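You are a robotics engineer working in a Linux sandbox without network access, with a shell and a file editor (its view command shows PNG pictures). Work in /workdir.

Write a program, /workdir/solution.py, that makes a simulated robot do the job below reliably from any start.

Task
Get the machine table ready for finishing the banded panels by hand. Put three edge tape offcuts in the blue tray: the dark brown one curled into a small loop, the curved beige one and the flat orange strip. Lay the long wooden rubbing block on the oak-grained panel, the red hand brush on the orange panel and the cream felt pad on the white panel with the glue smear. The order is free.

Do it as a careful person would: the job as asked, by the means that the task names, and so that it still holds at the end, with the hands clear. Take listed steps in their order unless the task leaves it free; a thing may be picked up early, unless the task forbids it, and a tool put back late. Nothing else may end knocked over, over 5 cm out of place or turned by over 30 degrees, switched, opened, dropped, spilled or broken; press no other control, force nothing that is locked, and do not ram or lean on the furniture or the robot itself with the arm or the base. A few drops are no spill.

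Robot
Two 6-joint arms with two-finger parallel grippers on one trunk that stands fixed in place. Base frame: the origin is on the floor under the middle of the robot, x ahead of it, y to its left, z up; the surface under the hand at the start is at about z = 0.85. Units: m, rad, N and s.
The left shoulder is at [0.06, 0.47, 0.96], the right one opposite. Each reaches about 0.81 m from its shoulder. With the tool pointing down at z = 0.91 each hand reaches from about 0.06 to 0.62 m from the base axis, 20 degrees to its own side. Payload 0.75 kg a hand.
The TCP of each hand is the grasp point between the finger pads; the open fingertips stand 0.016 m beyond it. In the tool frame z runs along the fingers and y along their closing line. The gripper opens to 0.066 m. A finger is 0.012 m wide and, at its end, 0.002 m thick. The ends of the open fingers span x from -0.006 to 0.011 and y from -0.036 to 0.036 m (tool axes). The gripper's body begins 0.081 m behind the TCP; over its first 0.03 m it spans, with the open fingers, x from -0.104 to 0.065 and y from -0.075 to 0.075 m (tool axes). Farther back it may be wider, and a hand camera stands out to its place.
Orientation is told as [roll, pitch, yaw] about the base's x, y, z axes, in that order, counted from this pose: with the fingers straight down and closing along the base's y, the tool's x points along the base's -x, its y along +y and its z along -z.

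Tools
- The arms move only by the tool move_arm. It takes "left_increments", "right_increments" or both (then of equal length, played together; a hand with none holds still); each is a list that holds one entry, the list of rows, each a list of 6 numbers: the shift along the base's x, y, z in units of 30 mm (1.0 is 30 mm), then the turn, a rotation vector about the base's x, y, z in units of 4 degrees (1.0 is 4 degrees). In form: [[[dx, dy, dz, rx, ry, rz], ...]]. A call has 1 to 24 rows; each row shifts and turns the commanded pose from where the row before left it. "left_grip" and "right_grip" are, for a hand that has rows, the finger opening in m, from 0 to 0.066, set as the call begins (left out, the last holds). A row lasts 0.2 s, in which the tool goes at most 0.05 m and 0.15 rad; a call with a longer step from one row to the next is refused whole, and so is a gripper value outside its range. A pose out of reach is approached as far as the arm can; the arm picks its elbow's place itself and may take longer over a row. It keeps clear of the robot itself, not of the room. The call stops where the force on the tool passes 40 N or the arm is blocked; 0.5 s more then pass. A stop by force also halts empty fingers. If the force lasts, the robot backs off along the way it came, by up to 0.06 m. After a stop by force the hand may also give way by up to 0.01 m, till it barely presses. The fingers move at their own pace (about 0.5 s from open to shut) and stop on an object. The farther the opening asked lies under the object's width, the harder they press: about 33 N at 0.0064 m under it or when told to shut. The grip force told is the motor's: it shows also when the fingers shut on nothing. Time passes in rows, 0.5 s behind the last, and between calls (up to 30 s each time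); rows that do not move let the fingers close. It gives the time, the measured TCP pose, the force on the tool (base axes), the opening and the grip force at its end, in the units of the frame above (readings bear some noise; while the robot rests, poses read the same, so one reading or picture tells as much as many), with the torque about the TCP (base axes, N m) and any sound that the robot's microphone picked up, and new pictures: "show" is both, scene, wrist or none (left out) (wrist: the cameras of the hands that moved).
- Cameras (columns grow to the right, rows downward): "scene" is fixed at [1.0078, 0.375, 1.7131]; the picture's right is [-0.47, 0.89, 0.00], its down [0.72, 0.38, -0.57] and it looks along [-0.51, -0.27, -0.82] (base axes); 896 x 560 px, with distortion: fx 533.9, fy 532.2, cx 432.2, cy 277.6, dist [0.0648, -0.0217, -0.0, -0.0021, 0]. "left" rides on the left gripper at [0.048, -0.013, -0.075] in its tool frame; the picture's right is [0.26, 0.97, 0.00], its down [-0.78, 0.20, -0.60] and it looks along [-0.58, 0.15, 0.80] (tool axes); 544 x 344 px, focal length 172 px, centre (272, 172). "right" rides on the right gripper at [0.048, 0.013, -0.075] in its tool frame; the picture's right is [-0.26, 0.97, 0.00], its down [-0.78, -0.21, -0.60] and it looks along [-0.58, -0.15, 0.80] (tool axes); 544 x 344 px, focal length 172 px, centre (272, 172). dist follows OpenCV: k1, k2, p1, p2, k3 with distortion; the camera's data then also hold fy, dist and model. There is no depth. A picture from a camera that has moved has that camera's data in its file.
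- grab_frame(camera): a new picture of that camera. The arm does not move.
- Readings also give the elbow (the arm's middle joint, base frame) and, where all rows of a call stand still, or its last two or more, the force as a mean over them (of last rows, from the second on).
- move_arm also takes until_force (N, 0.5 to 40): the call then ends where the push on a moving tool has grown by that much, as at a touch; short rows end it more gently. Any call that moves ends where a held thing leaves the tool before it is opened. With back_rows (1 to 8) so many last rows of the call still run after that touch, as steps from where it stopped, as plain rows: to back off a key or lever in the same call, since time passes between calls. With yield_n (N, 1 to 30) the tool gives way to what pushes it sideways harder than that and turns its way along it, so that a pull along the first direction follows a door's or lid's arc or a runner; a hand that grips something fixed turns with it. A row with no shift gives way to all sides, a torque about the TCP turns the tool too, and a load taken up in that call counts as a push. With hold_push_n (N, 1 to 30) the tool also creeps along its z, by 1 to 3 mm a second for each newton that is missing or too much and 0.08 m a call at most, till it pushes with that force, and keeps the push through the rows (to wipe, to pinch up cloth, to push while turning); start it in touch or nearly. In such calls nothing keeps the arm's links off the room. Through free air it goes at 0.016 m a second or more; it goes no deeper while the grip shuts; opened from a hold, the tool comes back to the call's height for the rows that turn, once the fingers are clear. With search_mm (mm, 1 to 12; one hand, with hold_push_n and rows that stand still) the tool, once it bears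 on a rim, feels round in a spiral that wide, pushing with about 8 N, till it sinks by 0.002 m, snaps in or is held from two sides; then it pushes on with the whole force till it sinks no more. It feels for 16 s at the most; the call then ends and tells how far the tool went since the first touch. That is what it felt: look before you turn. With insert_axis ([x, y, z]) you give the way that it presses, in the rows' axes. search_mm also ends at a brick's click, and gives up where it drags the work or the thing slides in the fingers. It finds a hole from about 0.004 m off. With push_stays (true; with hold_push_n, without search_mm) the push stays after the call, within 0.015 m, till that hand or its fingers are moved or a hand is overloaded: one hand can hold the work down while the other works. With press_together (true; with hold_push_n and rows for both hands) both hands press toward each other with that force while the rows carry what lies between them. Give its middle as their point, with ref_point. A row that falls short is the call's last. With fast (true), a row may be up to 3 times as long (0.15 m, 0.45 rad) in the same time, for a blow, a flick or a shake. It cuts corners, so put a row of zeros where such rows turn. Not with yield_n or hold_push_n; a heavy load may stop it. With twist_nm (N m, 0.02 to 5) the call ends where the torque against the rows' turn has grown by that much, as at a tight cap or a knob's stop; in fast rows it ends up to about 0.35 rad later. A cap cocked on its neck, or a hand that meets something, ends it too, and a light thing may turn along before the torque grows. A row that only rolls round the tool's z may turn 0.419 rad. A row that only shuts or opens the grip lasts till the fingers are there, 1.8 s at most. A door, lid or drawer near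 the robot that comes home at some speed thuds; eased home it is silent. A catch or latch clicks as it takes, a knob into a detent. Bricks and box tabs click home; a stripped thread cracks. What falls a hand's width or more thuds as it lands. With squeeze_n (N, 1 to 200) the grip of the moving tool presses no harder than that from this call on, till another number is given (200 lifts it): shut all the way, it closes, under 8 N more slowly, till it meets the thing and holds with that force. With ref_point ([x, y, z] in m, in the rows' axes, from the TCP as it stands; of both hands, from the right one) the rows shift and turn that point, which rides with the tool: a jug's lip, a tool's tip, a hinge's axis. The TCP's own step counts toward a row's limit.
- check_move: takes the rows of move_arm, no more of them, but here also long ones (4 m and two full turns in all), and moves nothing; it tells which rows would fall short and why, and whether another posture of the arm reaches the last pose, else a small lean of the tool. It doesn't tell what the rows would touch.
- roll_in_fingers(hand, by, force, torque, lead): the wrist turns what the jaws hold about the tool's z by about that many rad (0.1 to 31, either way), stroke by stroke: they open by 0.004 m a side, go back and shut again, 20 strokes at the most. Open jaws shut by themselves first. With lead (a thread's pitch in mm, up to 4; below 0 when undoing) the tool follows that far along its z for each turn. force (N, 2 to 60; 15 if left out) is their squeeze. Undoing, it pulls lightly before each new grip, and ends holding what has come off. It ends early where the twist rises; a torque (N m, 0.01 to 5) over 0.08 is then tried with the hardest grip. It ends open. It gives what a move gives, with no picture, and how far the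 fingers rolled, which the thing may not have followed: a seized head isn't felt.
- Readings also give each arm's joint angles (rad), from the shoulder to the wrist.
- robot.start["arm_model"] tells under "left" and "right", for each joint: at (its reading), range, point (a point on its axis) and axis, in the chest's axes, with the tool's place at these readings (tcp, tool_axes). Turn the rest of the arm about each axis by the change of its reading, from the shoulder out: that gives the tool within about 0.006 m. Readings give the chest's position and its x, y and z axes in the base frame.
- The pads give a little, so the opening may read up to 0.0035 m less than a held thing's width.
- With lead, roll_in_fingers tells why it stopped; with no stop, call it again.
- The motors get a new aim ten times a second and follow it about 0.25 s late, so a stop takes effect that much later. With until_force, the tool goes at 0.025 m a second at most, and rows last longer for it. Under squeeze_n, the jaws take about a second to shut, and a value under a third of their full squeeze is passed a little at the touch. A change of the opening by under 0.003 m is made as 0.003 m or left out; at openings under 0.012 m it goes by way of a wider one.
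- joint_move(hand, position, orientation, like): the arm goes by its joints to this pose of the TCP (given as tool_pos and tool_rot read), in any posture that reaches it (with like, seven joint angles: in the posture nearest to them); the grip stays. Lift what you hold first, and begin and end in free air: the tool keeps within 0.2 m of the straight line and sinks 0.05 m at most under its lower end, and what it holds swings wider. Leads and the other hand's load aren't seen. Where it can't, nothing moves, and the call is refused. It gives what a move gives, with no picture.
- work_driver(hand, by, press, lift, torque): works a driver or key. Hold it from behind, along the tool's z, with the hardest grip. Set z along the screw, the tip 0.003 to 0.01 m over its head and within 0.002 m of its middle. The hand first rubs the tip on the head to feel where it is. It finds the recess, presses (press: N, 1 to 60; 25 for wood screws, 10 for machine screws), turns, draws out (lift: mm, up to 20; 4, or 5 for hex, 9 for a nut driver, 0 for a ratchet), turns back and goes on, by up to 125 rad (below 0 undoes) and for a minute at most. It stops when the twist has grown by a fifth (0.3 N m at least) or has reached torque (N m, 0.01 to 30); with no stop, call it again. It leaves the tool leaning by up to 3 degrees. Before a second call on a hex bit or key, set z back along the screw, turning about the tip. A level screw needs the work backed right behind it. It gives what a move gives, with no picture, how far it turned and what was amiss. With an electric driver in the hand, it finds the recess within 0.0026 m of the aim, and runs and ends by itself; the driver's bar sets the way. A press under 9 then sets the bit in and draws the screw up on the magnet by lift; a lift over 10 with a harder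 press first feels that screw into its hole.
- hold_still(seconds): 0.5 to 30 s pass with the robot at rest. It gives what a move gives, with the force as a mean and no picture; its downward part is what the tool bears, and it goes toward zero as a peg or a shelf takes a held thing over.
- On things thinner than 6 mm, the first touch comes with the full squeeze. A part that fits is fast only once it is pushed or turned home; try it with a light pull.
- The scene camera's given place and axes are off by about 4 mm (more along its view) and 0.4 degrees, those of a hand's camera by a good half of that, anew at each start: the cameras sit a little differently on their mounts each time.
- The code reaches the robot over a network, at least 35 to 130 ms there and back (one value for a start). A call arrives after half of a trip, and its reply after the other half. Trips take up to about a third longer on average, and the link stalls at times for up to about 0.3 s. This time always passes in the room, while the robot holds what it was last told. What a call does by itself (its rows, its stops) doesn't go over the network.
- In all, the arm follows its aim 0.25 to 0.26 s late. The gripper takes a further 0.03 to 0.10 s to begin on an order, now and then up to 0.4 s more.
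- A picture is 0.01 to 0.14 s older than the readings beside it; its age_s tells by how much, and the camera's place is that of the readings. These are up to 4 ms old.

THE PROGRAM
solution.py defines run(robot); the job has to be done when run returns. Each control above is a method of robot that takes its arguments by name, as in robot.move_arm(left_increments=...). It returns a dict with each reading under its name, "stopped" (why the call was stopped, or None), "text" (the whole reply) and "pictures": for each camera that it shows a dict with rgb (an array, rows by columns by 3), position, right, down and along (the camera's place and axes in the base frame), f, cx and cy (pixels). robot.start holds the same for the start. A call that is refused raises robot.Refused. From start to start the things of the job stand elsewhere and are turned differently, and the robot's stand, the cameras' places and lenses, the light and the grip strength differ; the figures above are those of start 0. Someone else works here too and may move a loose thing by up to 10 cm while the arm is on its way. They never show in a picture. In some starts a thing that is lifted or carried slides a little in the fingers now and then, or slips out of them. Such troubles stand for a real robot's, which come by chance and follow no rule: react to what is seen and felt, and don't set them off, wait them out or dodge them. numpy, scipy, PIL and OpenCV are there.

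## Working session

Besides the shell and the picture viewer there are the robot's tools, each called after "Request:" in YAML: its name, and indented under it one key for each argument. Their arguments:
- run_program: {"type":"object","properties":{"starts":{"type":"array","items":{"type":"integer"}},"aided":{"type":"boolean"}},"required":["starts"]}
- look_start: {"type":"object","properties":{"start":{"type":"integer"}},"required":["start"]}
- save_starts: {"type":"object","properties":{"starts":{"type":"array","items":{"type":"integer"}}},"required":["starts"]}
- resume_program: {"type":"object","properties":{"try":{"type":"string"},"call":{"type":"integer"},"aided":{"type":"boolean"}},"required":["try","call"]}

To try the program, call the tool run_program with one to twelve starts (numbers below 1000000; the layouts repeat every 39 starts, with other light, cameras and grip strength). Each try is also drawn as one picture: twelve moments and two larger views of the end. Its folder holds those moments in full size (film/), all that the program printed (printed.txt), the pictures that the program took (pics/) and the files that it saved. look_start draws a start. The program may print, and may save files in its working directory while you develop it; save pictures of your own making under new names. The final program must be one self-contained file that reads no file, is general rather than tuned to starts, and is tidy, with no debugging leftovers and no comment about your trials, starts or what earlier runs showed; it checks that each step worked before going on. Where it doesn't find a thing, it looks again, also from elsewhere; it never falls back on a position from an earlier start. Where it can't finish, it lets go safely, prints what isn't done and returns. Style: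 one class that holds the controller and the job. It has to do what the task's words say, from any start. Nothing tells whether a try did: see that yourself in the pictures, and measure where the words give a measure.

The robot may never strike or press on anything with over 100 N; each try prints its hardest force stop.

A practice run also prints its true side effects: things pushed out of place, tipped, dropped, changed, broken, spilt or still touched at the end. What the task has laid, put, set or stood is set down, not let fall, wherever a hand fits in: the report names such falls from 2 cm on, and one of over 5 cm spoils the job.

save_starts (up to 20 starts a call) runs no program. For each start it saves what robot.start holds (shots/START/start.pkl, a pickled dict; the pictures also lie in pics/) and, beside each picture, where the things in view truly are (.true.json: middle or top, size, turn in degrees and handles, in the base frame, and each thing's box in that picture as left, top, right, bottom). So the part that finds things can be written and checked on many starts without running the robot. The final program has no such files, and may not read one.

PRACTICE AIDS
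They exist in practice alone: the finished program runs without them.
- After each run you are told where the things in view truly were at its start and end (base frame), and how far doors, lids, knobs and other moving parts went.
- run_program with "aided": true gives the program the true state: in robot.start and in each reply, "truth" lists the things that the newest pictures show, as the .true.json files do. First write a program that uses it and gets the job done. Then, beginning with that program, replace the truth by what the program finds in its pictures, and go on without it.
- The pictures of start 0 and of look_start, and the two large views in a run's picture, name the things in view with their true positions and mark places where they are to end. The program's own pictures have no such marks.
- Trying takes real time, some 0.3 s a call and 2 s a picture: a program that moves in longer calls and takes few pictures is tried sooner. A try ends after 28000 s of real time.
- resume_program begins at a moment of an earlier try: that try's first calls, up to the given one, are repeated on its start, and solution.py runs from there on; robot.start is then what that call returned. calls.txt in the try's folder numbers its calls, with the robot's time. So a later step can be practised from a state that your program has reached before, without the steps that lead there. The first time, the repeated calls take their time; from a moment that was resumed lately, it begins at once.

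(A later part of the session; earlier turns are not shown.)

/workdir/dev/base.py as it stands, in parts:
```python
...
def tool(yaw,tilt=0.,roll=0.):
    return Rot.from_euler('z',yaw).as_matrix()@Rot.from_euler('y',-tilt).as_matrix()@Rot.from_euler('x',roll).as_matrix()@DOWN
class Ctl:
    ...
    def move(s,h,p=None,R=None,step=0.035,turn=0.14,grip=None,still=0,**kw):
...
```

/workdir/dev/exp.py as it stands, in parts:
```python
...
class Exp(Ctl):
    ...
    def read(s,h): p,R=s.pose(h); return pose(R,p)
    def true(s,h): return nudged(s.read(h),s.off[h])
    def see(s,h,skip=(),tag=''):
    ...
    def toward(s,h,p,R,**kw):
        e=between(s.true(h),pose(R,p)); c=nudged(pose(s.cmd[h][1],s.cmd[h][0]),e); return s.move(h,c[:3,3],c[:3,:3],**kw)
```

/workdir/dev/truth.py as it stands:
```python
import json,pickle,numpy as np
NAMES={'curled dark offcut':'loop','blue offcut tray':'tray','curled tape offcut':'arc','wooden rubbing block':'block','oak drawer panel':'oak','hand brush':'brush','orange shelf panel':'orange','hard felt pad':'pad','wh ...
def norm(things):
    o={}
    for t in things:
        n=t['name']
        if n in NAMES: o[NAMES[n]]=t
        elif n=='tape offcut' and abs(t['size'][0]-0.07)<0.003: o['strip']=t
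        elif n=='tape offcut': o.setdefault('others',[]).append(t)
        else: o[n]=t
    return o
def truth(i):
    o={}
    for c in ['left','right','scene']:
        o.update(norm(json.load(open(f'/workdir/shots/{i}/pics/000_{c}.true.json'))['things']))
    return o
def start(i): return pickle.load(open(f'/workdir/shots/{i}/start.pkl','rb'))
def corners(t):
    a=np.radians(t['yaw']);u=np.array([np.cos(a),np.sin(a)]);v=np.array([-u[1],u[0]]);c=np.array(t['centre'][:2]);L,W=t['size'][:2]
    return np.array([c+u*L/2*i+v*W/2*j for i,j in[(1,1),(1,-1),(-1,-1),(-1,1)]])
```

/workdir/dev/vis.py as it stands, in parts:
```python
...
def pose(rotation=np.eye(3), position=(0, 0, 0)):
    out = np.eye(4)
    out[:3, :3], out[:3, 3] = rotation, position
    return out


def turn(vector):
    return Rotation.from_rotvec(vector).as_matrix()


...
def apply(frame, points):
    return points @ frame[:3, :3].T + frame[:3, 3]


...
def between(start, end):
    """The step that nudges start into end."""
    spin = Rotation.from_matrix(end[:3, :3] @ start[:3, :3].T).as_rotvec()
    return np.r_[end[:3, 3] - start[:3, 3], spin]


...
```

```bash
cd /workdir; cat runs/006_start19/printed.txt | cut -c1-210
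```

```text
===== 0 0.003 200 0.019
high off [-1.   1.3  0.8] [ 1.9 -0.1  3.3] tipz [80.5 81.8] tips in strip [  5.4  14.    7.3 -22. ] F [-15.5, -12.1, -3.5] cmd-read [ 5.9  2.3 -0.4] w 0.0361 0.0
low off [-1.2  1.6  0.3] [ 1.5 -0.   3.2] tipz [10.4 10. ] tips in strip [ -0.5  17.5  -0.8 -18.6] F [4.9, 3.8, 5.0] cmd-read [ 0.7  1.8 -4.2] w 0.0361 0.0
down off [-1.1  1.8  0.5] [ 1.1 -0.2  3. ] tipz [ 0.  -0.5] tips in strip [  0.   16.3   0.1 -19.6] F [2.6, 2.3, 11.1] cmd-read [ 1.6  1.  -6.8] w 0.0359 0.0
shut off [-0.3  1.  -0.6] [ 1.4 -0.2  2.7] tipz [-1.1 -1.2] tips in strip [-1.1 12.9 -1.2 -8.9] F [5.3, 4.5, 10.3] cmd-read [ 0.6  0.3 -7. ] w 0.0218 12.3
    shut [0.427, -0.153, 0.851] -147.0 0 [0.85, 0.851] w 0.0218 12.3
STOP stopped in row 7 (right hand): the held thing left the tool; the commanded pose is now the measured one
lift off [-0.3  1.2 -0.9] [1.9 0.2 3.1] tipz [48.9 48.7] tips in strip [ 2.8 10.9  2.8 -6.9] F [-2.1, -2.9, -8.8] cmd-read [ 1.4  0.8 15.9] w 0.0178 0.1
    lift [0.423, -0.157, 0.85] -147.0 0 [0.85, 0.851] w 0.0178 0.1
back off [-0.2  1.8 -0.7] [1.8 0.2 3.2] tipz [54.9 54.7] tips in strip [ -1.5   6.9  -1.4 -10.9] F [18.1, 16.0, 0.4] cmd-read [ 0.2 -4.2 10. ] w 0.0178 0.0
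    back [0.423, -0.157, 0.85] -147.0 0 [0.85, 0.851] w 0.0178 0.0
after off [-1.1  1.5 -0.5] [2.  0.2 3.5] tipz [52.7 52.3] tips in strip [ -3.2  18.7  -3.3 -17.2] F [-1.8, -2.2, -9.7] cmd-read [ 0.5  0.8 15.5] w 0.0359 0.1
    after [0.423, -0.157, 0.85] -147.0 0 [0.85, 0.851] w 0.0359 0.1
===== 0 0.003 12 0.017
high off [-0.9  1.4 -0.1] [ 1.9 -0.   3.4] tipz [81.3 81.4] tips in strip [ -1.3  17.   -1.2 -18.9] F [-1.9, -1.1, -8.4] cmd-read [ 0.2 -0.1 14.5] w 0.0359 0.1
low off [-0.9  1.8 -0.1] [ 1.4 -0.2  3.2] tipz [8.6 8.2] tips in strip [  1.5  17.6   1.1 -18.3] F [-10.3, -9.7, -0.4] cmd-read [-0.1  0.9 -2.6] w 0.0359 0.1
down off [-0.6  2.1  0.1] [ 1.3 -0.3  3. ] tipz [3.3 3.1] tips in strip [ -4.2  16.3  -4.3 -19.6] F [4.3, 4.4, 6.1] cmd-read [-2.1 -1.7 -8.6] w 0.0359 0.1
shut off [ 0.1  0.9 -0.5] [ 1.3 -0.2  2.7] tipz [-0.1 -0.1] tips in strip [-3.3  8.1 -3.3 -8.6] F [1.5, 0.5, 5.1] cmd-read [-0.6 -1.9 -5.9] w 0.0167 0.1
    shut [0.422, -0.157, 0.851] -147.0 0 [0.85, 0.851] w 0.0167 0.1
lift off [-0.2  1.1 -0.5] [2.  0.4 3.5] tipz [77.7 77.8] tips in strip [-1.9  7.1 -1.6 -9.6] F [-3.1, -2.0, -8.7] cmd-read [ 0.3 -1.1 16.4] w 0.0167 0.0
    lift [0.422, -0.158, 0.85] -147.0 0 [0.85, 0.851] w 0.0167 0.0
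back off [-0.2  1.   0. ] [2.1 0.4 3.5] tipz [84.7 84.9] tips in strip [ -5.    5.3  -4.7 -11.4] F [18.1, 15.9, 2.9] cmd-read [-1.2 -4.2  9.8] w 0.0167 0.0
    back [0.422, -0.158, 0.85] -147.0 0 [0.85, 0.851] w 0.0167 0.0
after off [-0.8  1.5 -1.1] [1.8 0.  3.2] tipz [52.3 51.7] tips in strip [  0.2  15.9  -0.2 -19.6] F [-2.4, -2.1, -7.7] cmd-read [ 1.4  0.9 15.8] w 0.0356 0.1
    after [0.422, -0.158, 0.85] -147.0 0 [0.85, 0.851] w 0.0356 0.1
===== 25 0.003 200 0.019
high off [-0.8  0.4  0.8] [ 0.4 -1.   3.1] tipz [92.4 92.5] tips in strip [ -8.5  18.   -8.6 -17.6] F [12.8, 10.6, 0.5] cmd-read [-2.4 -1.6  7.4] w 0.0356 0.0
low off [-0.3  0.6  1.1] [-0.  -1.1  2.7] tipz [13.4 13.1] tips in strip [ -4.2  17.6  -4.4 -18. ] F [-8.7, -6.0, 2.0] cmd-read [ 2.2  0.4 -1.8] w 0.0356 0.1
down off [-0.7  0.5  1.5] [-0.3 -1.3  2.6] tipz [5.9 5.8] tips in strip [ -8.8  16.5  -9.  -19.1] F [3.4, 3.0, 5.9] cmd-read [-1.1 -2.8 -8.1] w 0.0356 0.2
shut off [ 1.7 -0.4  1. ] [ 0.1 -1.1  1.9] tipz [2.9 3. ] tips in strip [-8.8 11.1 -9.1 -7.6] F [2.4, 2.5, 6.1] cmd-read [-0.4 -1.6 -5.7] w 0.0187 0.0
    shut [0.422, -0.158, 0.85] -147.0 0 [0.85, 0.851] w 0.0187 0.0
lift off [-0.5 -0.2  0.6] [ 0.6 -0.8  3.4] tipz [81.9 81.9] tips in strip [-7.9  9.3 -7.7 -9.4] F [-2.1, -1.5, -9.5] cmd-read [ 1.9  0.6 14.8] w 0.0187 0.1
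    lift [0.419, -0.161, 0.85] -147.0 0 [0.85, 0.851] w 0.0187 0.1
back off [-0.8 -0.9  1.1] [ 1.  -1.   3.5] tipz [88.4 88.5] tips in strip [-12.3   7.9 -12.1 -10.8] F [13.4, 12.6, 0.9] cmd-read [-1.2 -3.4  8.8] w 0.0187 0.1
    back [0.419, -0.161, 0.85] -147.0 0 [0.85, 0.851] w 0.0187 0.1
after off [-1.   0.7  0.9] [ 0.4 -0.8  3.1] tipz [54.3 53.7] tips in strip [ -5.2  21.6  -3.9 -14. ] F [-1.9, -1.6, -8.5] cmd-read [ 1.1  2.8 15.6] w 0.0356 0.1
    after [0.418, -0.152, 0.85] -149.0 0 [0.85, 0.851] w 0.0356 0.1
===== 0 0.002 200 0.0205
high off [-1.2  1.5  0. ] [ 1.8 -0.2  3.4] tipz [95.5 96. ] tips in strip [ -3.1  13.7  -2.7 -21.9] F [-15.4, -13.3, -4.5] cmd-read [ 0.5 -0.3 -1. ] w 0.0356 0.0
low off [-1.4  1.9 -0. ] [ 1.5 -0.2  3.4] tipz [10.9 10.7] tips in strip [  0.1  17.3   0.1 -18.3] F [2.6, 4.1, 5.3] cmd-read [-0.3 -2.1 -6. ] w 0.0356 0.2
down off [-1.5  2.   0.3] [ 1.4 -0.2  3.3] tipz [-0.3 -0.4] tips in strip [ -1.4  17.5  -1.4 -18.1] F [4.4, 3.9, 9.7] cmd-read [-1.5 -2.4 -7.4] w 0.0356 0.1
shut off [-1.   1.7 -0.3] [ 1.  -0.3  3.1] tipz [-0.8 -1.1] tips in strip [-1.7 12.4 -1.8 -9.6] F [7.1, 6.9, 10.5] cmd-read [-2.9 -2.1 -7.4] w 0.022 3.8
    shut [0.419, -0.152, 0.851] -149.0 0 [0.85, 0.851] w 0.022 3.8
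STOP stopped in row 7 (right hand): the held thing left the tool; the commanded pose is now the measured one
lift off [-0.8  1.  -0.6] [1.8 0.1 3. ] tipz [49.1 48.8] tips in strip [ 2.2 12.1  2.  -8.6] F [-2.2, -2.4, -8.6] cmd-read [ 0.7  0.2 15.2] w 0.0207 0.1
    lift [0.415, -0.156, 0.85] -149.0 0 [0.85, 0.851] w 0.0207 0.1
back off [-0.4  1.6 -0.7] [2.  0.1 3.1] tipz [54.3 54.1] tips in strip [ -2.1   7.7  -2.2 -13. ] F [17.4, 17.0, 0.6] cmd-read [-0.2 -5.   9.8] w 0.0207 0.0
    back [0.415, -0.156, 0.85] -149.0 0 [0.85, 0.851] w 0.0207 0.0
after off [-0.9  1.5 -0.4] [1.8 0.1 3.1] tipz [54.4 54. ] tips in strip [ -2.9  14.9  -2.9 -20.7] F [-2.3, -2.4, -7.3] cmd-read [ 1.   0.7 15.2] w 0.0356 0.1
    after [0.415, -0.156, 0.85] -149.0 0 [0.85, 0.851] w 0.0356 0.1
===== 25 0.003 200 0.017
high off [-0.8  0.2  1. ] [ 0.4 -0.8  3.1] tipz [91.5 91.4] tips in strip [ -9.   17.1  -8.9 -18.5] F [11.7, 12.3, 0.8] cmd-read [-2.2 -2.6  7.3] w 0.0356 0.2
low off [-0.4  0.9  1. ] [ 0.  -1.   2.8] tipz [13.2 12.9] tips in strip [ -6.   15.7  -6.2 -19.9] F [-7.5, -6.0, 0.9] cmd-read [ 1.2 -0.  -4. ] w 0.0356 0.0
down off [-0.5  0.9  1.3] [-0.  -1.2  2.7] tipz [4.  4.1] tips in strip [ -8.9  15.6  -8.8 -20. ] F [2.6, 3.2, 6.2] cmd-read [-1.2 -3.5 -8.6] w 0.0356 0.0
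shut off [0.7 0.  0.7] [-0.2 -0.9  2.2] tipz [2.8 2.8] tips in strip [-8.3  8.1 -8.5 -8.4] F [2.3, 2.5, 6.6] cmd-read [-0.9 -3.1 -8. ] w 0.0165 0.0
    shut [0.415, -0.156, 0.85] -149.0 0 [0.85, 0.851] w 0.0165 0.0
lift off [-0.8 -1.1  0.5] [ 1.  -0.9  3.7] tipz [80.7 80.8] tips in strip [-8.5  7.8 -8.2 -8.7] F [-1.8, -0.6, -10.1] cmd-read [ 1.4 -0.5 13.8] w 0.0165 0.1
    lift [0.411, -0.16, 0.85] -149.0 0 [0.85, 0.851] w 0.0165 0.1
back off [-1.2 -1.3  0.8] [ 1.1 -1.   3.6] tipz [87.7 87.8] tips in strip [-13.    5.7 -12.7 -10.8] F [11.5, 12.6, 1.4] cmd-read [-1.6 -4.7  7.1] w 0.0165 0.0
    back [0.411, -0.16, 0.85] -149.0 0 [0.85, 0.851] w 0.0165 0.0
after off [-1.1  0.5  0.8] [ 0.4 -0.7  3.1] tipz [55.6 54.7] tips in strip [ -6.1  15.6  -6.5 -19.9] F [-0.5, -2.4, -9.3] cmd-read [ 1.2  2.7 13.7] w 0.0356 0.1
    after [0.412, -0.158, 0.85] -149.0 0 [0.85, 0.851] w 0.0356 0.1
```

```bash
cd /workdir; head -20 runs/006_start19/calls.txt | cut -c1-260; ls runs/006_start19/pics | head -30
```

```text
1 1.8 s move_arm
2 3.0 s move_arm
3 3.7 s move_arm
4 4.5 s move_arm
5 6.1 s move_arm
6 8.4 s move_arm
7 10.7 s move_arm
8 12.3 s move_arm
9 14.0 s move_arm
10 15.6 s move_arm
11 17.6 s move_arm
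12 18.4 s move_arm
13 19.1 s move_arm
14 20.5 s move_arm
15 21.7 s move_arm
16 22.7 s move_arm
17 23.9 s move_arm
18 24.7 s move_arm
19 25.4 s move_arm
20 26.2 s move_arm
000_left.json
000_left.png
000_right.json
000_right.png
000_scene.json
000_scene.png
001_right.json
001_right.png
004_right.json
004_right.png
005_right.json
005_right.png
007_right.json
007_right.png
009_right.json
009_right.png
012_right.json
012_right.png
018_right.json
018_right.png
019_right.json
019_right.png
024_right.json
024_right.png
025_right.json
025_right.png
026_right.json
026_right.png
029_right.json
029_right.png
```

```bash
cd /workdir; cat > solution.py <<'E'
import sys; sys.path.insert(0,'/workdir/dev')
from exp import *
def run(robot):
    h='right'; r=robot.start
    def pr(tag,r):
        t=norm(r.get('truth',[])).get('strip'); print(tag,r['clock'],r[h+'_tool_pos'],r[h+'_tool_rot'],'F',r[h+'_contact_force'][2],'w',r[h+'_width'],r[h+'_finger_force'],t and (t['centre'],t['yaw'],t['tilt'],t['foot_top_z']),r.get('stopped'))
    pr('start',r)
    if r[h+'_width']>.03:
        r=robot.move_arm(right_increments=[[[0]*6]*6],right_grip=.019,show='wrist'); pr('shut',r)
    for k,d in enumerate([.01,.008,.004]+[.002]*10):
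        r=robot.move_arm(right_increments=[[[0,0,d/.03,0,0,0]]],show='wrist'); pr(k,r)
E
```

```text
(no output)
```

Request:
resume_program:
  try: "runs/006_start19"
  call: 6
  aided: true

```text
start 19: the program ran to its end; ended at 19 s after 13 calls; force stops 0; side effects: none; picture: runs/007_start19/film.png
truly, at the start (base frame, m): curled dark offcut middle [0.291, 0.166, 0.859], turned 95.0 degrees; blue offcut tray middle [0.385, 0.01, 0.872], turned 90.0 degrees; curled tape offcut middle [0.259, 0.038, 0.861], turned -112.0 degrees; wooden rubbing block middle [0.339, -0.228, 0.866], turned 177.0 degrees; oak drawer panel middle [0.555, -0.09, 0.859], turned 90.0 degrees; hand brush middle [0.359, 0.364, 0.889], turned -119.0 degrees; orange shelf panel middle [0.634, 0.256, 0.859], turned -152.0 degrees; hard felt pad middle [0.261, -0.137, 0.862], turned 26.0 degrees; white door panel middle [0.41, -0.368, 0.859], turned 3.0 degrees; tape offcut middle [0.428, -0.155, 0.85], turned -147.0 degrees; tape offcut middle [0.346, 0.023, 0.854], turned 90.0 degrees; tape offcut middle [0.371, 0.011, 0.854], turned 90.0 degrees; tape offcut middle [0.398, 0.019, 0.854], turned 90.0 degrees; part label middle [0.555, -0.09, 0.868], turned 90.0 degrees; shelf label middle [0.545, 0.253, 0.868], turned -152.0 degrees; tool drawer middle [0.362, -0.197, 0.677], slid to 0.0 (shut 0.0, open 0.34)
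truly, at the end (base frame, m): curled dark offcut middle [0.291, 0.166, 0.859], turned 95.0 degrees; blue offcut tray middle [0.385, 0.01, 0.872], turned 90.0 degrees; curled tape offcut middle [0.259, 0.038, 0.861], turned -112.0 degrees; wooden rubbing block middle [0.339, -0.228, 0.866], turned 177.0 degrees; oak drawer panel middle [0.555, -0.09, 0.859], turned 90.0 degrees; hand brush middle [0.359, 0.364, 0.889], turned -119.0 degrees; orange shelf panel middle [0.634, 0.256, 0.859], turned -152.0 degrees; hard felt pad middle [0.261, -0.137, 0.862], turned 26.0 degrees; white door panel middle [0.41, -0.368, 0.859], turned 3.0 degrees; tape offcut middle [0.423, -0.157, 0.85], turned -147.0 degrees; part label middle [0.555, -0.09, 0.868], turned 90.0 degrees; tape offcut middle [0.371, 0.011, 0.854], turned 90.0 degrees; tape offcut middle [0.398, 0.019, 0.854], turned 90.0 degrees; tape offcut middle [0.346, 0.023, 0.854], turned 90.0 degrees; steel measuring cup middle [0.695, -0.37, 0.89], turned 0.0 degrees; shelf label middle [0.545, 0.253, 0.868], turned -152.0 degrees
truly, parts that move: tool drawer slides from 0 (shut) to 340 (open) mm: 0 at the start, 0 to 0 on the way, 0 at the end
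start 8.4 [0.4319, -0.1532, 0.8654] [-0.024, 0.011, 0.524] F 9.9 w 0.0218 11.6 ([0.427, -0.153, 0.851], -147.0, 0, [0.85, 0.851]) None
0 9.2 [0.4289, -0.1558, 0.8655] [-0.028, 0.029, 0.523] F -1.0 w 0.0218 12.2 ([0.425, -0.155, 0.851], -147.0, 0, [0.85, 0.851]) None
1 10.0 [0.4268, -0.1574, 0.8671] [-0.032, 0.047, 0.524] F -5.3 w 0.0176 0.0 ([0.423, -0.157, 0.85], -147.0, 0, [0.85, 0.851]) None
2 10.9 [0.4272, -0.1576, 0.8673] [-0.033, 0.047, 0.522] F 0.6 w 0.0178 0.0 ([0.423, -0.157, 0.85], -147.0, 0, [0.85, 0.851]) stopped in row 1 (right hand): the held thing left the tool; the commanded pose is now the measured one
3 11.7 [0.4272, -0.1576, 0.8674] [-0.033, 0.045, 0.521] F -1.8 w 0.0178 0.2 ([0.423, -0.157, 0.85], -147.0, 0, [0.85, 0.851]) None
4 12.4 [0.4269, -0.1578, 0.8675] [-0.033, 0.047, 0.522] F -3.0 w 0.0178 0.1 ([0.423, -0.157, 0.85], -147.0, 0, [0.85, 0.851]) None
5 13.2 [0.426, -0.1588, 0.8676] [-0.035, 0.054, 0.522] F -5.0 w 0.0178 0.0 ([0.423, -0.157, 0.85], -147.0, 0, [0.85, 0.851]) None
6 14.0 [0.4252, -0.1594, 0.8679] [-0.036, 0.059, 0.522] F -6.3 w 0.0178 0.0 ([0.423, -0.157, 0.85], -147.0, 0, [0.85, 0.851]) None
7 14.7 [0.425, -0.1596, 0.8684] [-0.037, 0.061, 0.522] F -6.1 w 0.0178 0.1 ([0.423, -0.157, 0.85], -147.0, 0, [0.85, 0.851]) None
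8 15.5 [0.4247, -0.1598, 0.8695] [-0.037, 0.065, 0.522] F -7.3 w 0.0178 0.1 ([0.423, -0.157, 0.85], -147.0, 0, [0.85, 0.851]) None
9 16.3 [0.4251, -0.1596, 0.8711] [-0.037, 0.066, 0.522] F -7.9 w 0.0178 0.1 ([0.423, -0.157, 0.85], -147.0, 0, [0.85, 0.851]) None
10 17.1 [0.425, -0.1597, 0.8714] [-0.037, 0.066, 0.522] F -7.3 w 0.0178 0.0 ([0.423, -0.157, 0.85], -147.0, 0, [0.85, 0.851]) None
11 17.9 [0.4243, -0.1602, 0.8719] [-0.038, 0.072, 0.522] F -7.8 w 0.0178 0.1 ([0.423, -0.157, 0.85], -147.0, 0, [0.85, 0.851]) None
12 18.6 [0.4242, -0.1601, 0.8728] [-0.039, 0.073, 0.522] F -8.1 w 0.0178 0.0 ([0.423, -0.157, 0.85], -147.0, 0, [0.85, 0.851]) None
```

```bash
cd /workdir; cat > solution.py <<'E'
import sys; sys.path.insert(0,'/workdir/dev')
from exp import *
def run(robot):
    c=Exp(robot); h='right'
    def goto(p,R,n=3,**kw):
        for k in range(n):
            c.toward(h,p,R,**kw)
            if np.linalg.norm(c.true(h)[:3,3]-p)<.0015: break
    def st(tag):
        if c.r.get('pictures'): c.T.update(norm(c.r['truth']))
        t=c.T['strip']; print('   ',tag,t['centre'],t['yaw'],t['tilt'],t['foot_top_z'],'w',c.r[h+'_width'],c.r[h+'_finger_force'],'z',c.r[h+'_tool_pos'][2],'F',c.r[h+'_contact_force'][2])
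    for tilt,push,shut in ((0,0.001,0.019),(0,0.006,0.019),(0,0.002,0.012),(15,0.002,0.019),(30,0.002,0.019),(-15,0.002,0.019),(0,0.002,0.0)):
        print('=====',tilt,push,shut)
        t=c.T['strip']; p=np.array(t['centre']); yaw=(t['yaw']*DEG-.3+np.pi/2)%np.pi-np.pi/2+.3; R=tool(yaw,tilt*DEG)
        tip=np.array([.0033 if tilt==0 else .0082 if tilt>0 else -.0016,0,.016])
        P=lambda z: np.array([p[0],p[1],TABLE+z])-R@tip
        goto(P(.07),R,1,grip=.034)
        goto(P(.015),R); c.move(h,show='wrist'); c.see(h,tag='low')
        for k in range(5):
            z0=c.true(h)[2,3]; want=z0-P(-.003)[2]; c.toward(h,P(-.003),R,step=.004)
            if z0-c.true(h)[2,3]<.0005 and c.r[h+'_contact_force'][2]>8: break
        c.move(h,c.cmd[h][0]-[0,0,push],show='wrist'); c.see(h,tag='down'); st('down')
        c.move(h,grip=shut,still=6,show='wrist'); st('shut')
        c.move(h,c.cmd[h][0]+[0,0,.035+push],step=.012,show='wrist'); st('lift')
        if c.r[h+'_width']>.021:
            c.move(h,c.cmd[h][0]+[0,0,.04],step=.015,still=10,show='wrist'); st('high')
            goto(P(.003),R,step=.01)
        c.move(h,grip=.034,still=2); c.move(h,c.cmd[h][0]+[0,0,.05],show='wrist'); st('after')
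E
```

```text
(no output)
```

Request:
run_program:
  starts: [19]
  aided: true

```text
start 19: the program ran to its end; ended at 121 s after 98 calls; force stops 1, the hardest at 40 N; side effects: none; picture: runs/008_start19/film.png
truly, at the start (base frame, m): curled dark offcut middle [0.291, 0.166, 0.859], turned 95.0 degrees; blue offcut tray middle [0.385, 0.01, 0.872], turned 90.0 degrees; curled tape offcut middle [0.259, 0.038, 0.861], turned -112.0 degrees; wooden rubbing block middle [0.339, -0.228, 0.866], turned 177.0 degrees; oak drawer panel middle [0.555, -0.09, 0.859], turned 90.0 degrees; hand brush middle [0.359, 0.364, 0.889], turned -119.0 degrees; orange shelf panel middle [0.634, 0.256, 0.859], turned -152.0 degrees; hard felt pad middle [0.261, -0.137, 0.862], turned 26.0 degrees; white door panel middle [0.41, -0.368, 0.859], turned 3.0 degrees; tape offcut middle [0.428, -0.155, 0.85], turned -147.0 degrees; tape offcut middle [0.346, 0.023, 0.854], turned 90.0 degrees; tape offcut middle [0.371, 0.011, 0.854], turned 90.0 degrees; tape offcut middle [0.398, 0.019, 0.854], turned 90.0 degrees; part label middle [0.555, -0.09, 0.868], turned 90.0 degrees; shelf label middle [0.545, 0.253, 0.868], turned -152.0 degrees; tool drawer middle [0.362, -0.197, 0.677], slid to 0.0 (shut 0.0, open 0.34)
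truly, at the end (base frame, m): curled dark offcut middle [0.291, 0.166, 0.859], turned 95.0 degrees; blue offcut tray middle [0.385, 0.01, 0.872], turned 90.0 degrees; curled tape offcut middle [0.259, 0.038, 0.861], turned -112.0 degrees; wooden rubbing block middle [0.339, -0.228, 0.866], turned 177.0 degrees; oak drawer panel middle [0.555, -0.09, 0.859], turned 90.0 degrees; hand brush middle [0.359, 0.364, 0.889], turned -119.0 degrees; orange shelf panel middle [0.634, 0.256, 0.859], turned -152.0 degrees; hard felt pad middle [0.261, -0.137, 0.862], turned 26.0 degrees; white door panel middle [0.41, -0.368, 0.859], turned 3.0 degrees; tape offcut middle [0.404, -0.166, 0.85], turned -146.0 degrees; part label middle [0.555, -0.09, 0.868], turned 90.0 degrees; tape offcut middle [0.371, 0.011, 0.854], turned 90.0 degrees; tape offcut middle [0.398, 0.019, 0.854], turned 90.0 degrees; tape offcut middle [0.346, 0.023, 0.854], turned 90.0 degrees; steel measuring cup middle [0.695, -0.37, 0.89], turned 0.0 degrees; shelf label middle [0.545, 0.253, 0.868], turned -152.0 degrees
truly, parts that move: tool drawer slides from 0 (shut) to 340 (open) mm: 0 at the start, 0 to 0 on the way, 0 at the end
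 tool; the commanded pose is now the measured one
    lift [0.413, -0.162, 0.85] -146.0 0 [0.85, 0.851] w 0.0176 0.1 z 0.875 F 1.7
    after [0.413, -0.162, 0.85] -146.0 0 [0.85, 0.851] w 0.0337 0.1 z 0.9113 F -8.2
===== 30 0.002 0.019
low off [-0.8  1.   1.4] [-0.4 -1.4  2.5] tipz [16.4 15.9] tips in strip [ -2.8  16.6  -3.2 -17.1] F [-9.3, -10.1, 0.3] cmd-read [ 1.3  1.2 -2.8] w 0.0337 0.1
down off [-0.8  0.8  1.7] [-0.4 -1.6  2.5] tipz [2.9 2.8] tips in strip [ -7.8  14.6  -7.8 -18.6] F [7.8, 10.9, 12.5] cmd-read [ -4.   -9.8 -16. ] w 0.0332 0.2
    down [0.413, -0.162, 0.85] -146.0 0 [0.85, 0.851] w 0.0332 0.2 z 0.8666 F 12.5
    shut [0.415, -0.165, 0.851] -146.0 1 [0.85, 0.852] w 0.0218 10.5 z 0.8665 F 9.6
    lift [0.404, -0.174, 0.859] -147.0 4 [0.855, 0.862] w 0.0218 11.1 z 0.8755 F -8.9
    high [0.405, -0.172, 0.899] -147.0 4 [0.896, 0.903] w 0.0218 10.1 z 0.9163 F -8.4
    after [0.41, -0.163, 0.85] -146.0 0 [0.85, 0.851] w 0.0337 0.3 z 0.8985 F -9.2
===== -15 0.002 0.019
low off [-1.3  2.8 -0.6] [ 2.4 -0.1  3.1] tipz [10.  11.9] tips in strip [  4.4  14.9   4.7 -18.7] F [-3.7, -4.4, 0.6] cmd-read [-1.9  0.1 -3.3] w 0.0337 0.1
down off [-1.6  2.6 -0.9] [ 2.3 -0.1  3.1] tipz [1.1 1. ] tips in strip [  3.7  15.8   3.6 -17.6] F [1.1, 2.5, 14.8] cmd-read [ -2.9  -4.1 -15.6] w 0.0334 0.1
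    down [0.41, -0.163, 0.85] -146.0 0 [0.85, 0.851] w 0.0334 0.1 z 0.8666 F 14.8
    shut [0.412, -0.166, 0.851] -146.0 2 [0.85, 0.853] w 0.0218 12.2 z 0.8665 F 16.5
    lift [0.405, -0.17, 0.862] -146.0 3 [0.859, 0.865] w 0.0218 12.1 z 0.8783 F -5.9
    high [0.406, -0.169, 0.898] -146.0 4 [0.894, 0.901] w 0.0218 12.5 z 0.9136 F -8.2
    after [0.407, -0.164, 0.85] -146.0 0 [0.85, 0.851] w 0.0337 0.1 z 0.9038 F -8.1
===== 0 0.002 0.0
low off [-1.2  2.1 -0.2] [ 1.1 -0.3  3. ] tipz [13.8 13. ] tips in strip [  2.2  16.3   2.1 -17.4] F [-14.2, -12.5, -1.8] cmd-read [ 2.2  0.4 -2.8] w 0.0337 0.0
down off [-1.2  2.2  0. ] [ 1.2 -0.5  3.1] tipz [-0.3 -0. ] tips in strip [ -3.6  15.5  -3.4 -17.9] F [14.5, 14.4, 14.6] cmd-read [ -5.7  -6.2 -14.4] w 0.0334 0.0
    down [0.407, -0.164, 0.85] -146.0 0 [0.85, 0.851] w 0.0334 0.0 z 0.8659 F 14.6
    shut [0.41, -0.168, 0.852] -147.0 3 [0.85, 0.853] w 0.0213 30.0 z 0.8659 F 14.1
    lift [0.398, -0.174, 0.86] -146.0 4 [0.857, 0.864] w 0.0213 29.6 z 0.8751 F -9.8
    high [0.399, -0.172, 0.9] -146.0 4 [0.897, 0.904] w 0.0213 30.2 z 0.9152 F -7.9
    after [0.404, -0.166, 0.85] -146.0 0 [0.85, 0.851] w 0.0343 0.1 z 0.8966 F -8.7
```

```bash
cd /workdir; cat runs/008_start19/printed.txt | cut -c1-180
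```

```text
===== 0 0.001 0.019
low off [-1.   1.5 -0.1] [ 1.5 -0.2  3.1] tipz [13.3 14. ] tips in strip [ -1.3  15.1   0.3 -19. ] F [0.0, -0.3, 3.6] cmd-read [ 0.1  1.4 -3.8] w 0.0341 0.1
down off [-1.5  1.7  0.1] [ 1.3 -0.3  3.2] tipz [-0.3 -0.4] tips in strip [  2.5  16.6   1.9 -17.5] F [-13.7, -12.3, 12.1] cmd-read [ 3.3  5.1 -9.7] w 0.0341 0.5
    down [0.428, -0.155, 0.85] -147.0 0 [0.85, 0.851] w 0.0341 0.5 z 0.8655 F 12.1
    shut [0.43, -0.152, 0.851] -147.0 0 [0.85, 0.851] w 0.0218 12.0 z 0.8654 F 9.3
STOP stopped in row 4 (right hand): the held thing left the tool; the commanded pose is now the measured one
    lift [0.428, -0.154, 0.85] -147.0 0 [0.85, 0.851] w 0.0178 0.1 z 0.8749 F 0.9
    after [0.428, -0.154, 0.85] -147.0 0 [0.85, 0.851] w 0.0339 0.1 z 0.9107 F -8.3
===== 0 0.006 0.019
low off [-1.1  1.3 -0.1] [ 1.6 -0.1  3.2] tipz [15.2 15.4] tips in strip [ -0.8  17.3  -1.  -16.6] F [-3.6, -1.9, 2.2] cmd-read [-1.6 -2.2 -7.3] w 0.0339 0.0
down off [-1.5  2.   0.4] [ 1.  -0.4  3.1] tipz [ 0.1 -0.4] tips in strip [ -0.3  17.1  -0.3 -16.6] F [-4.0, -4.9, 18.3] cmd-read [ -2.5   0.4 -18.1] w 0.0337 0.1
    down [0.428, -0.154, 0.85] -147.0 0 [0.85, 0.851] w 0.0337 0.1 z 0.8654 F 18.3
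    shut [0.428, -0.152, 0.851] -147.0 0 [0.85, 0.851] w 0.0218 12.3 z 0.8655 F 13.4
STOP stopped in row 4 (right hand): the held thing left the tool; the commanded pose is now the measured one
    lift [0.424, -0.156, 0.85] -146.0 0 [0.85, 0.851] w 0.0178 0.0 z 0.8765 F 1.5
    after [0.424, -0.156, 0.85] -146.0 0 [0.85, 0.851] w 0.0339 0.0 z 0.9116 F -8.8
===== 0 0.002 0.012
low off [-1.4  1.7  0.2] [ 1.6 -0.2  3.4] tipz [13.4 13.7] tips in strip [ -0.2  17.    0.1 -16.9] F [-15.4, -13.4, -2.5] cmd-read [ 1.5  0.5 -4.1] w 0.0339 0.0
down off [-1.4  2.3  0.3] [ 1.  -0.3  3.3] tipz [ 0.1 -0.3] tips in strip [ -4.   16.7  -3.8 -17.2] F [13.8, 10.1, 10.9] cmd-read [ -8.5  -4.  -16.8] w 0.0339 0.1
    down [0.424, -0.156, 0.85] -146.0 0 [0.85, 0.851] w 0.0339 0.1 z 0.8657 F 10.9
STOP stopped in row 1 (right hand): the force on the tool passed its limit at 40 N (the readings are from after the stop); the commanded pose is now the measured one
    shut [0.422, -0.156, 0.852] -146.0 0 [0.85, 0.854] w 0.0117 0.1 z 0.8664 F 0.3
    lift [0.422, -0.156, 0.85] -146.0 0 [0.85, 0.851] w 0.0119 0.1 z 0.8876 F -8.7
    after [0.422, -0.156, 0.85] -146.0 0 [0.85, 0.851] w 0.0339 0.1 z 0.9378 F -9.4
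===== 15 0.002 0.019
low off [-0.1  1.   0.6] [ 0.7 -0.7  2.8] tipz [15.4 15. ] tips in strip [ -4.5  18.   -4.6 -15.9] F [-12.1, -12.0, -2.9] cmd-read [-1.   2.1 -2.8] w 0.0339 0.0
down off [-0.9  1.6  1.1] [ 0.2 -1.   2.8] tipz [1.5 1.1] tips in strip [ -7.3  14.7  -7.1 -19. ] F [-0.1, 2.3, 11.5] cmd-read [ -6.8  -5.4 -15.5] w 0.0337 0.2
    down [0.422, -0.156, 0.85] -146.0 0 [0.85, 0.851] w 0.0337 0.2 z 0.8665 F 11.5
    shut [0.421, -0.155, 0.851] -146.0 0 [0.85, 0.851] w 0.0218 12.2 z 0.8665 F 10.0
STOP stopped in row 4 (right hand): the held thing left the tool; the commanded pose is now the measured one
    lift [0.413, -0.162, 0.85] -146.0 0 [0.85, 0.851] w 0.0176 0.1 z 0.875 F 1.7
    after [0.413, -0.162, 0.85] -146.0 0 [0.85, 0.851] w 0.0337 0.1 z 0.9113 F -8.2
===== 30 0.002 0.019
low off [-0.8  1.   1.4] [-0.4 -1.4  2.5] tipz [16.4 15.9] tips in strip [ -2.8  16.6  -3.2 -17.1] F [-9.3, -10.1, 0.3] cmd-read [ 1.3  1.2 -2.8] w 0.0337 0.1
down off [-0.8  0.8  1.7] [-0.4 -1.6  2.5] tipz [2.9 2.8] tips in strip [ -7.8  14.6  -7.8 -18.6] F [7.8, 10.9, 12.5] cmd-read [ -4.   -9.8 -16. ] w 0.0332 0.2
    down [0.413, -0.162, 0.85] -146.0 0 [0.85, 0.851] w 0.0332 0.2 z 0.8666 F 12.5
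    shut [0.415, -0.165, 0.851] -146.0 1 [0.85, 0.852] w 0.0218 10.5 z 0.8665 F 9.6
    lift [0.404, -0.174, 0.859] -147.0 4 [0.855, 0.862] w 0.0218 11.1 z 0.8755 F -8.9
    high [0.405, -0.172, 0.899] -147.0 4 [0.896, 0.903] w 0.0218 10.1 z 0.9163 F -8.4
    after [0.41, -0.163, 0.85] -146.0 0 [0.85, 0.851] w 0.0337 0.3 z 0.8985 F -9.2
===== -15 0.002 0.019
low off [-1.3  2.8 -0.6] [ 2.4 -0.1  3.1] tipz [10.  11.9] tips in strip [  4.4  14.9   4.7 -18.7] F [-3.7, -4.4, 0.6] cmd-read [-1.9  0.1 -3.3] w 0.0337 0.1
down off [-1.6  2.6 -0.9] [ 2.3 -0.1  3.1] tipz [1.1 1. ] tips in strip [  3.7  15.8   3.6 -17.6] F [1.1, 2.5, 14.8] cmd-read [ -2.9  -4.1 -15.6] w 0.0334 0.1
    down [0.41, -0.163, 0.85] -146.0 0 [0.85, 0.851] w 0.0334 0.1 z 0.8666 F 14.8
    shut [0.412, -0.166, 0.851] -146.0 2 [0.85, 0.853] w 0.0218 12.2 z 0.8665 F 16.5
    lift [0.405, -0.17, 0.862] -146.0 3 [0.859, 0.865] w 0.0218 12.1 z 0.8783 F -5.9
    high [0.406, -0.169, 0.898] -146.0 4 [0.894, 0.901] w 0.0218 12.5 z 0.9136 F -8.2
    after [0.407, -0.164, 0.85] -146.0 0 [0.85, 0.851] w 0.0337 0.1 z 0.9038 F -8.1
===== 0 0.002 0.0
low off [-1.2  2.1 -0.2] [ 1.1 -0.3  3. ] tipz [13.8 13. ] tips in strip [  2.2  16.3   2.1 -17.4] F [-14.2, -12.5, -1.8] cmd-read [ 2.2  0.4 -2.8] w 0.0337 0.0
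down off [-1.2  2.2  0. ] [ 1.2 -0.5  3.1] tipz [-0.3 -0. ] tips in strip [ -3.6  15.5  -3.4 -17.9] F [14.5, 14.4, 14.6] cmd-read [ -5.7  -6.2 -14.4] w 0.0334 0.0
    down [0.407, -0.164, 0.85] -146.0 0 [0.85, 0.851] w 0.0334 0.0 z 0.8659 F 14.6
    shut [0.41, -0.168, 0.852] -147.0 3 [0.85, 0.853] w 0.0213 30.0 z 0.8659 F 14.1
    lift [0.398, -0.174, 0.86] -146.0 4 [0.857, 0.864] w 0.0213 29.6 z 0.8751 F -9.8
    high [0.399, -0.172, 0.9] -146.0 4 [0.897, 0.904] w 0.0213 30.2 z 0.9152 F -7.9
    after [0.404, -0.166, 0.85] -146.0 0 [0.85, 0.851] w 0.0343 0.1 z 0.8966 F -8.7
```

```bash
cd /workdir; cat > solution.py <<'E'
import sys; sys.path.insert(0,'/workdir/dev')
from exp import *
import io,contextlib
def run(robot):
    c=Exp(robot); h='right'; rng=np.random.default_rng(int(c.T['strip']['centre'][0]*1e5))
    def see(**k):
        with contextlib.redirect_stdout(io.StringIO()): return c.see(h,**k)
    def goto(p,R,n=3,**kw):
        for k in range(n):
            c.toward(h,p,R,**kw); e=between(c.true(h),pose(R,p))
            if np.linalg.norm(e[:3])<.0015 and np.linalg.norm(e[3:])<.01: break
    home=np.array(c.T['strip']['centre'])
    for trial in range(24):
        tilt=rng.choice([0,0,15,30]); shut=rng.choice([.019,.016,0.0]); push=rng.choice([0,.004]); roll=rng.uniform(-1,1)*.8
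        t=c.T['strip']; p=np.array(t['centre']); yaw=(t['yaw']*DEG-.7+np.pi/2)%np.pi-np.pi/2+.7; R=tool(yaw,tilt*DEG); R=turn(roll*DEG*np.array([np.cos(yaw),np.sin(yaw),0]))@R
        tip=np.array([.0033 if tilt==0 else .0082 if tilt>0 else -.0016,0,.016])
        P=lambda z,p=p: np.array([p[0],p[1],TABLE+z])-R@tip
        goto(P(.06),R,1,grip=.034)
        goto(P(.015),R); c.move(h,show='wrist'); see()
        for k in range(5):
            z0=c.true(h)[2,3]; c.toward(h,P(-.003),R,step=.004)
            if z0-c.true(h)[2,3]<.0005 and c.r[h+'_contact_force'][2]>8: break
        c.move(h,c.cmd[h][0]-[0,0,push],show='wrist'); Tt=see(); F0=c.r[h+'_contact_force']; r0=Tt[2,1]/DEG; q0=c.read(h)[2,1]/DEG
        loc=apply(np.linalg.inv(c.th['strip'].pose),apply(Tt,tip))
        c.move(h,grip=shut,still=4,show='wrist'); s1=norm(c.r['truth'])['strip']; w1=c.r[h+'_width'],c.r[h+'_finger_force']; r1=r0+c.read(h)[2,1]/DEG-q0; stop=c.r['stopped']
        with contextlib.redirect_stdout(io.StringIO()): c.move(h,c.cmd[h][0]+[0,0,.045+push],step=.012,still=3)
        ok=c.r[h+'_width']>.0205
        print(f"tilt {tilt:2d} shut {shut:.3f} push {push:.3f} roll {r0:5.2f} {r1:5.2f} loc {(loc[:2]*1000).round(1)} F {F0} | w {w1} z {s1['foot_top_z']} {s1['tilt']} {'STOP' if stop else ''} => {'OK' if ok else '--'}")
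        if ok: goto(P(.012,home),R,2,step=.01); goto(P(.003,home),R,2,step=.01)
        c.move(h,grip=.034,still=1); c.move(h,c.cmd[h][0]+[0,0,.05],show='wrist'); see()
E
```

```text
(no output)
```

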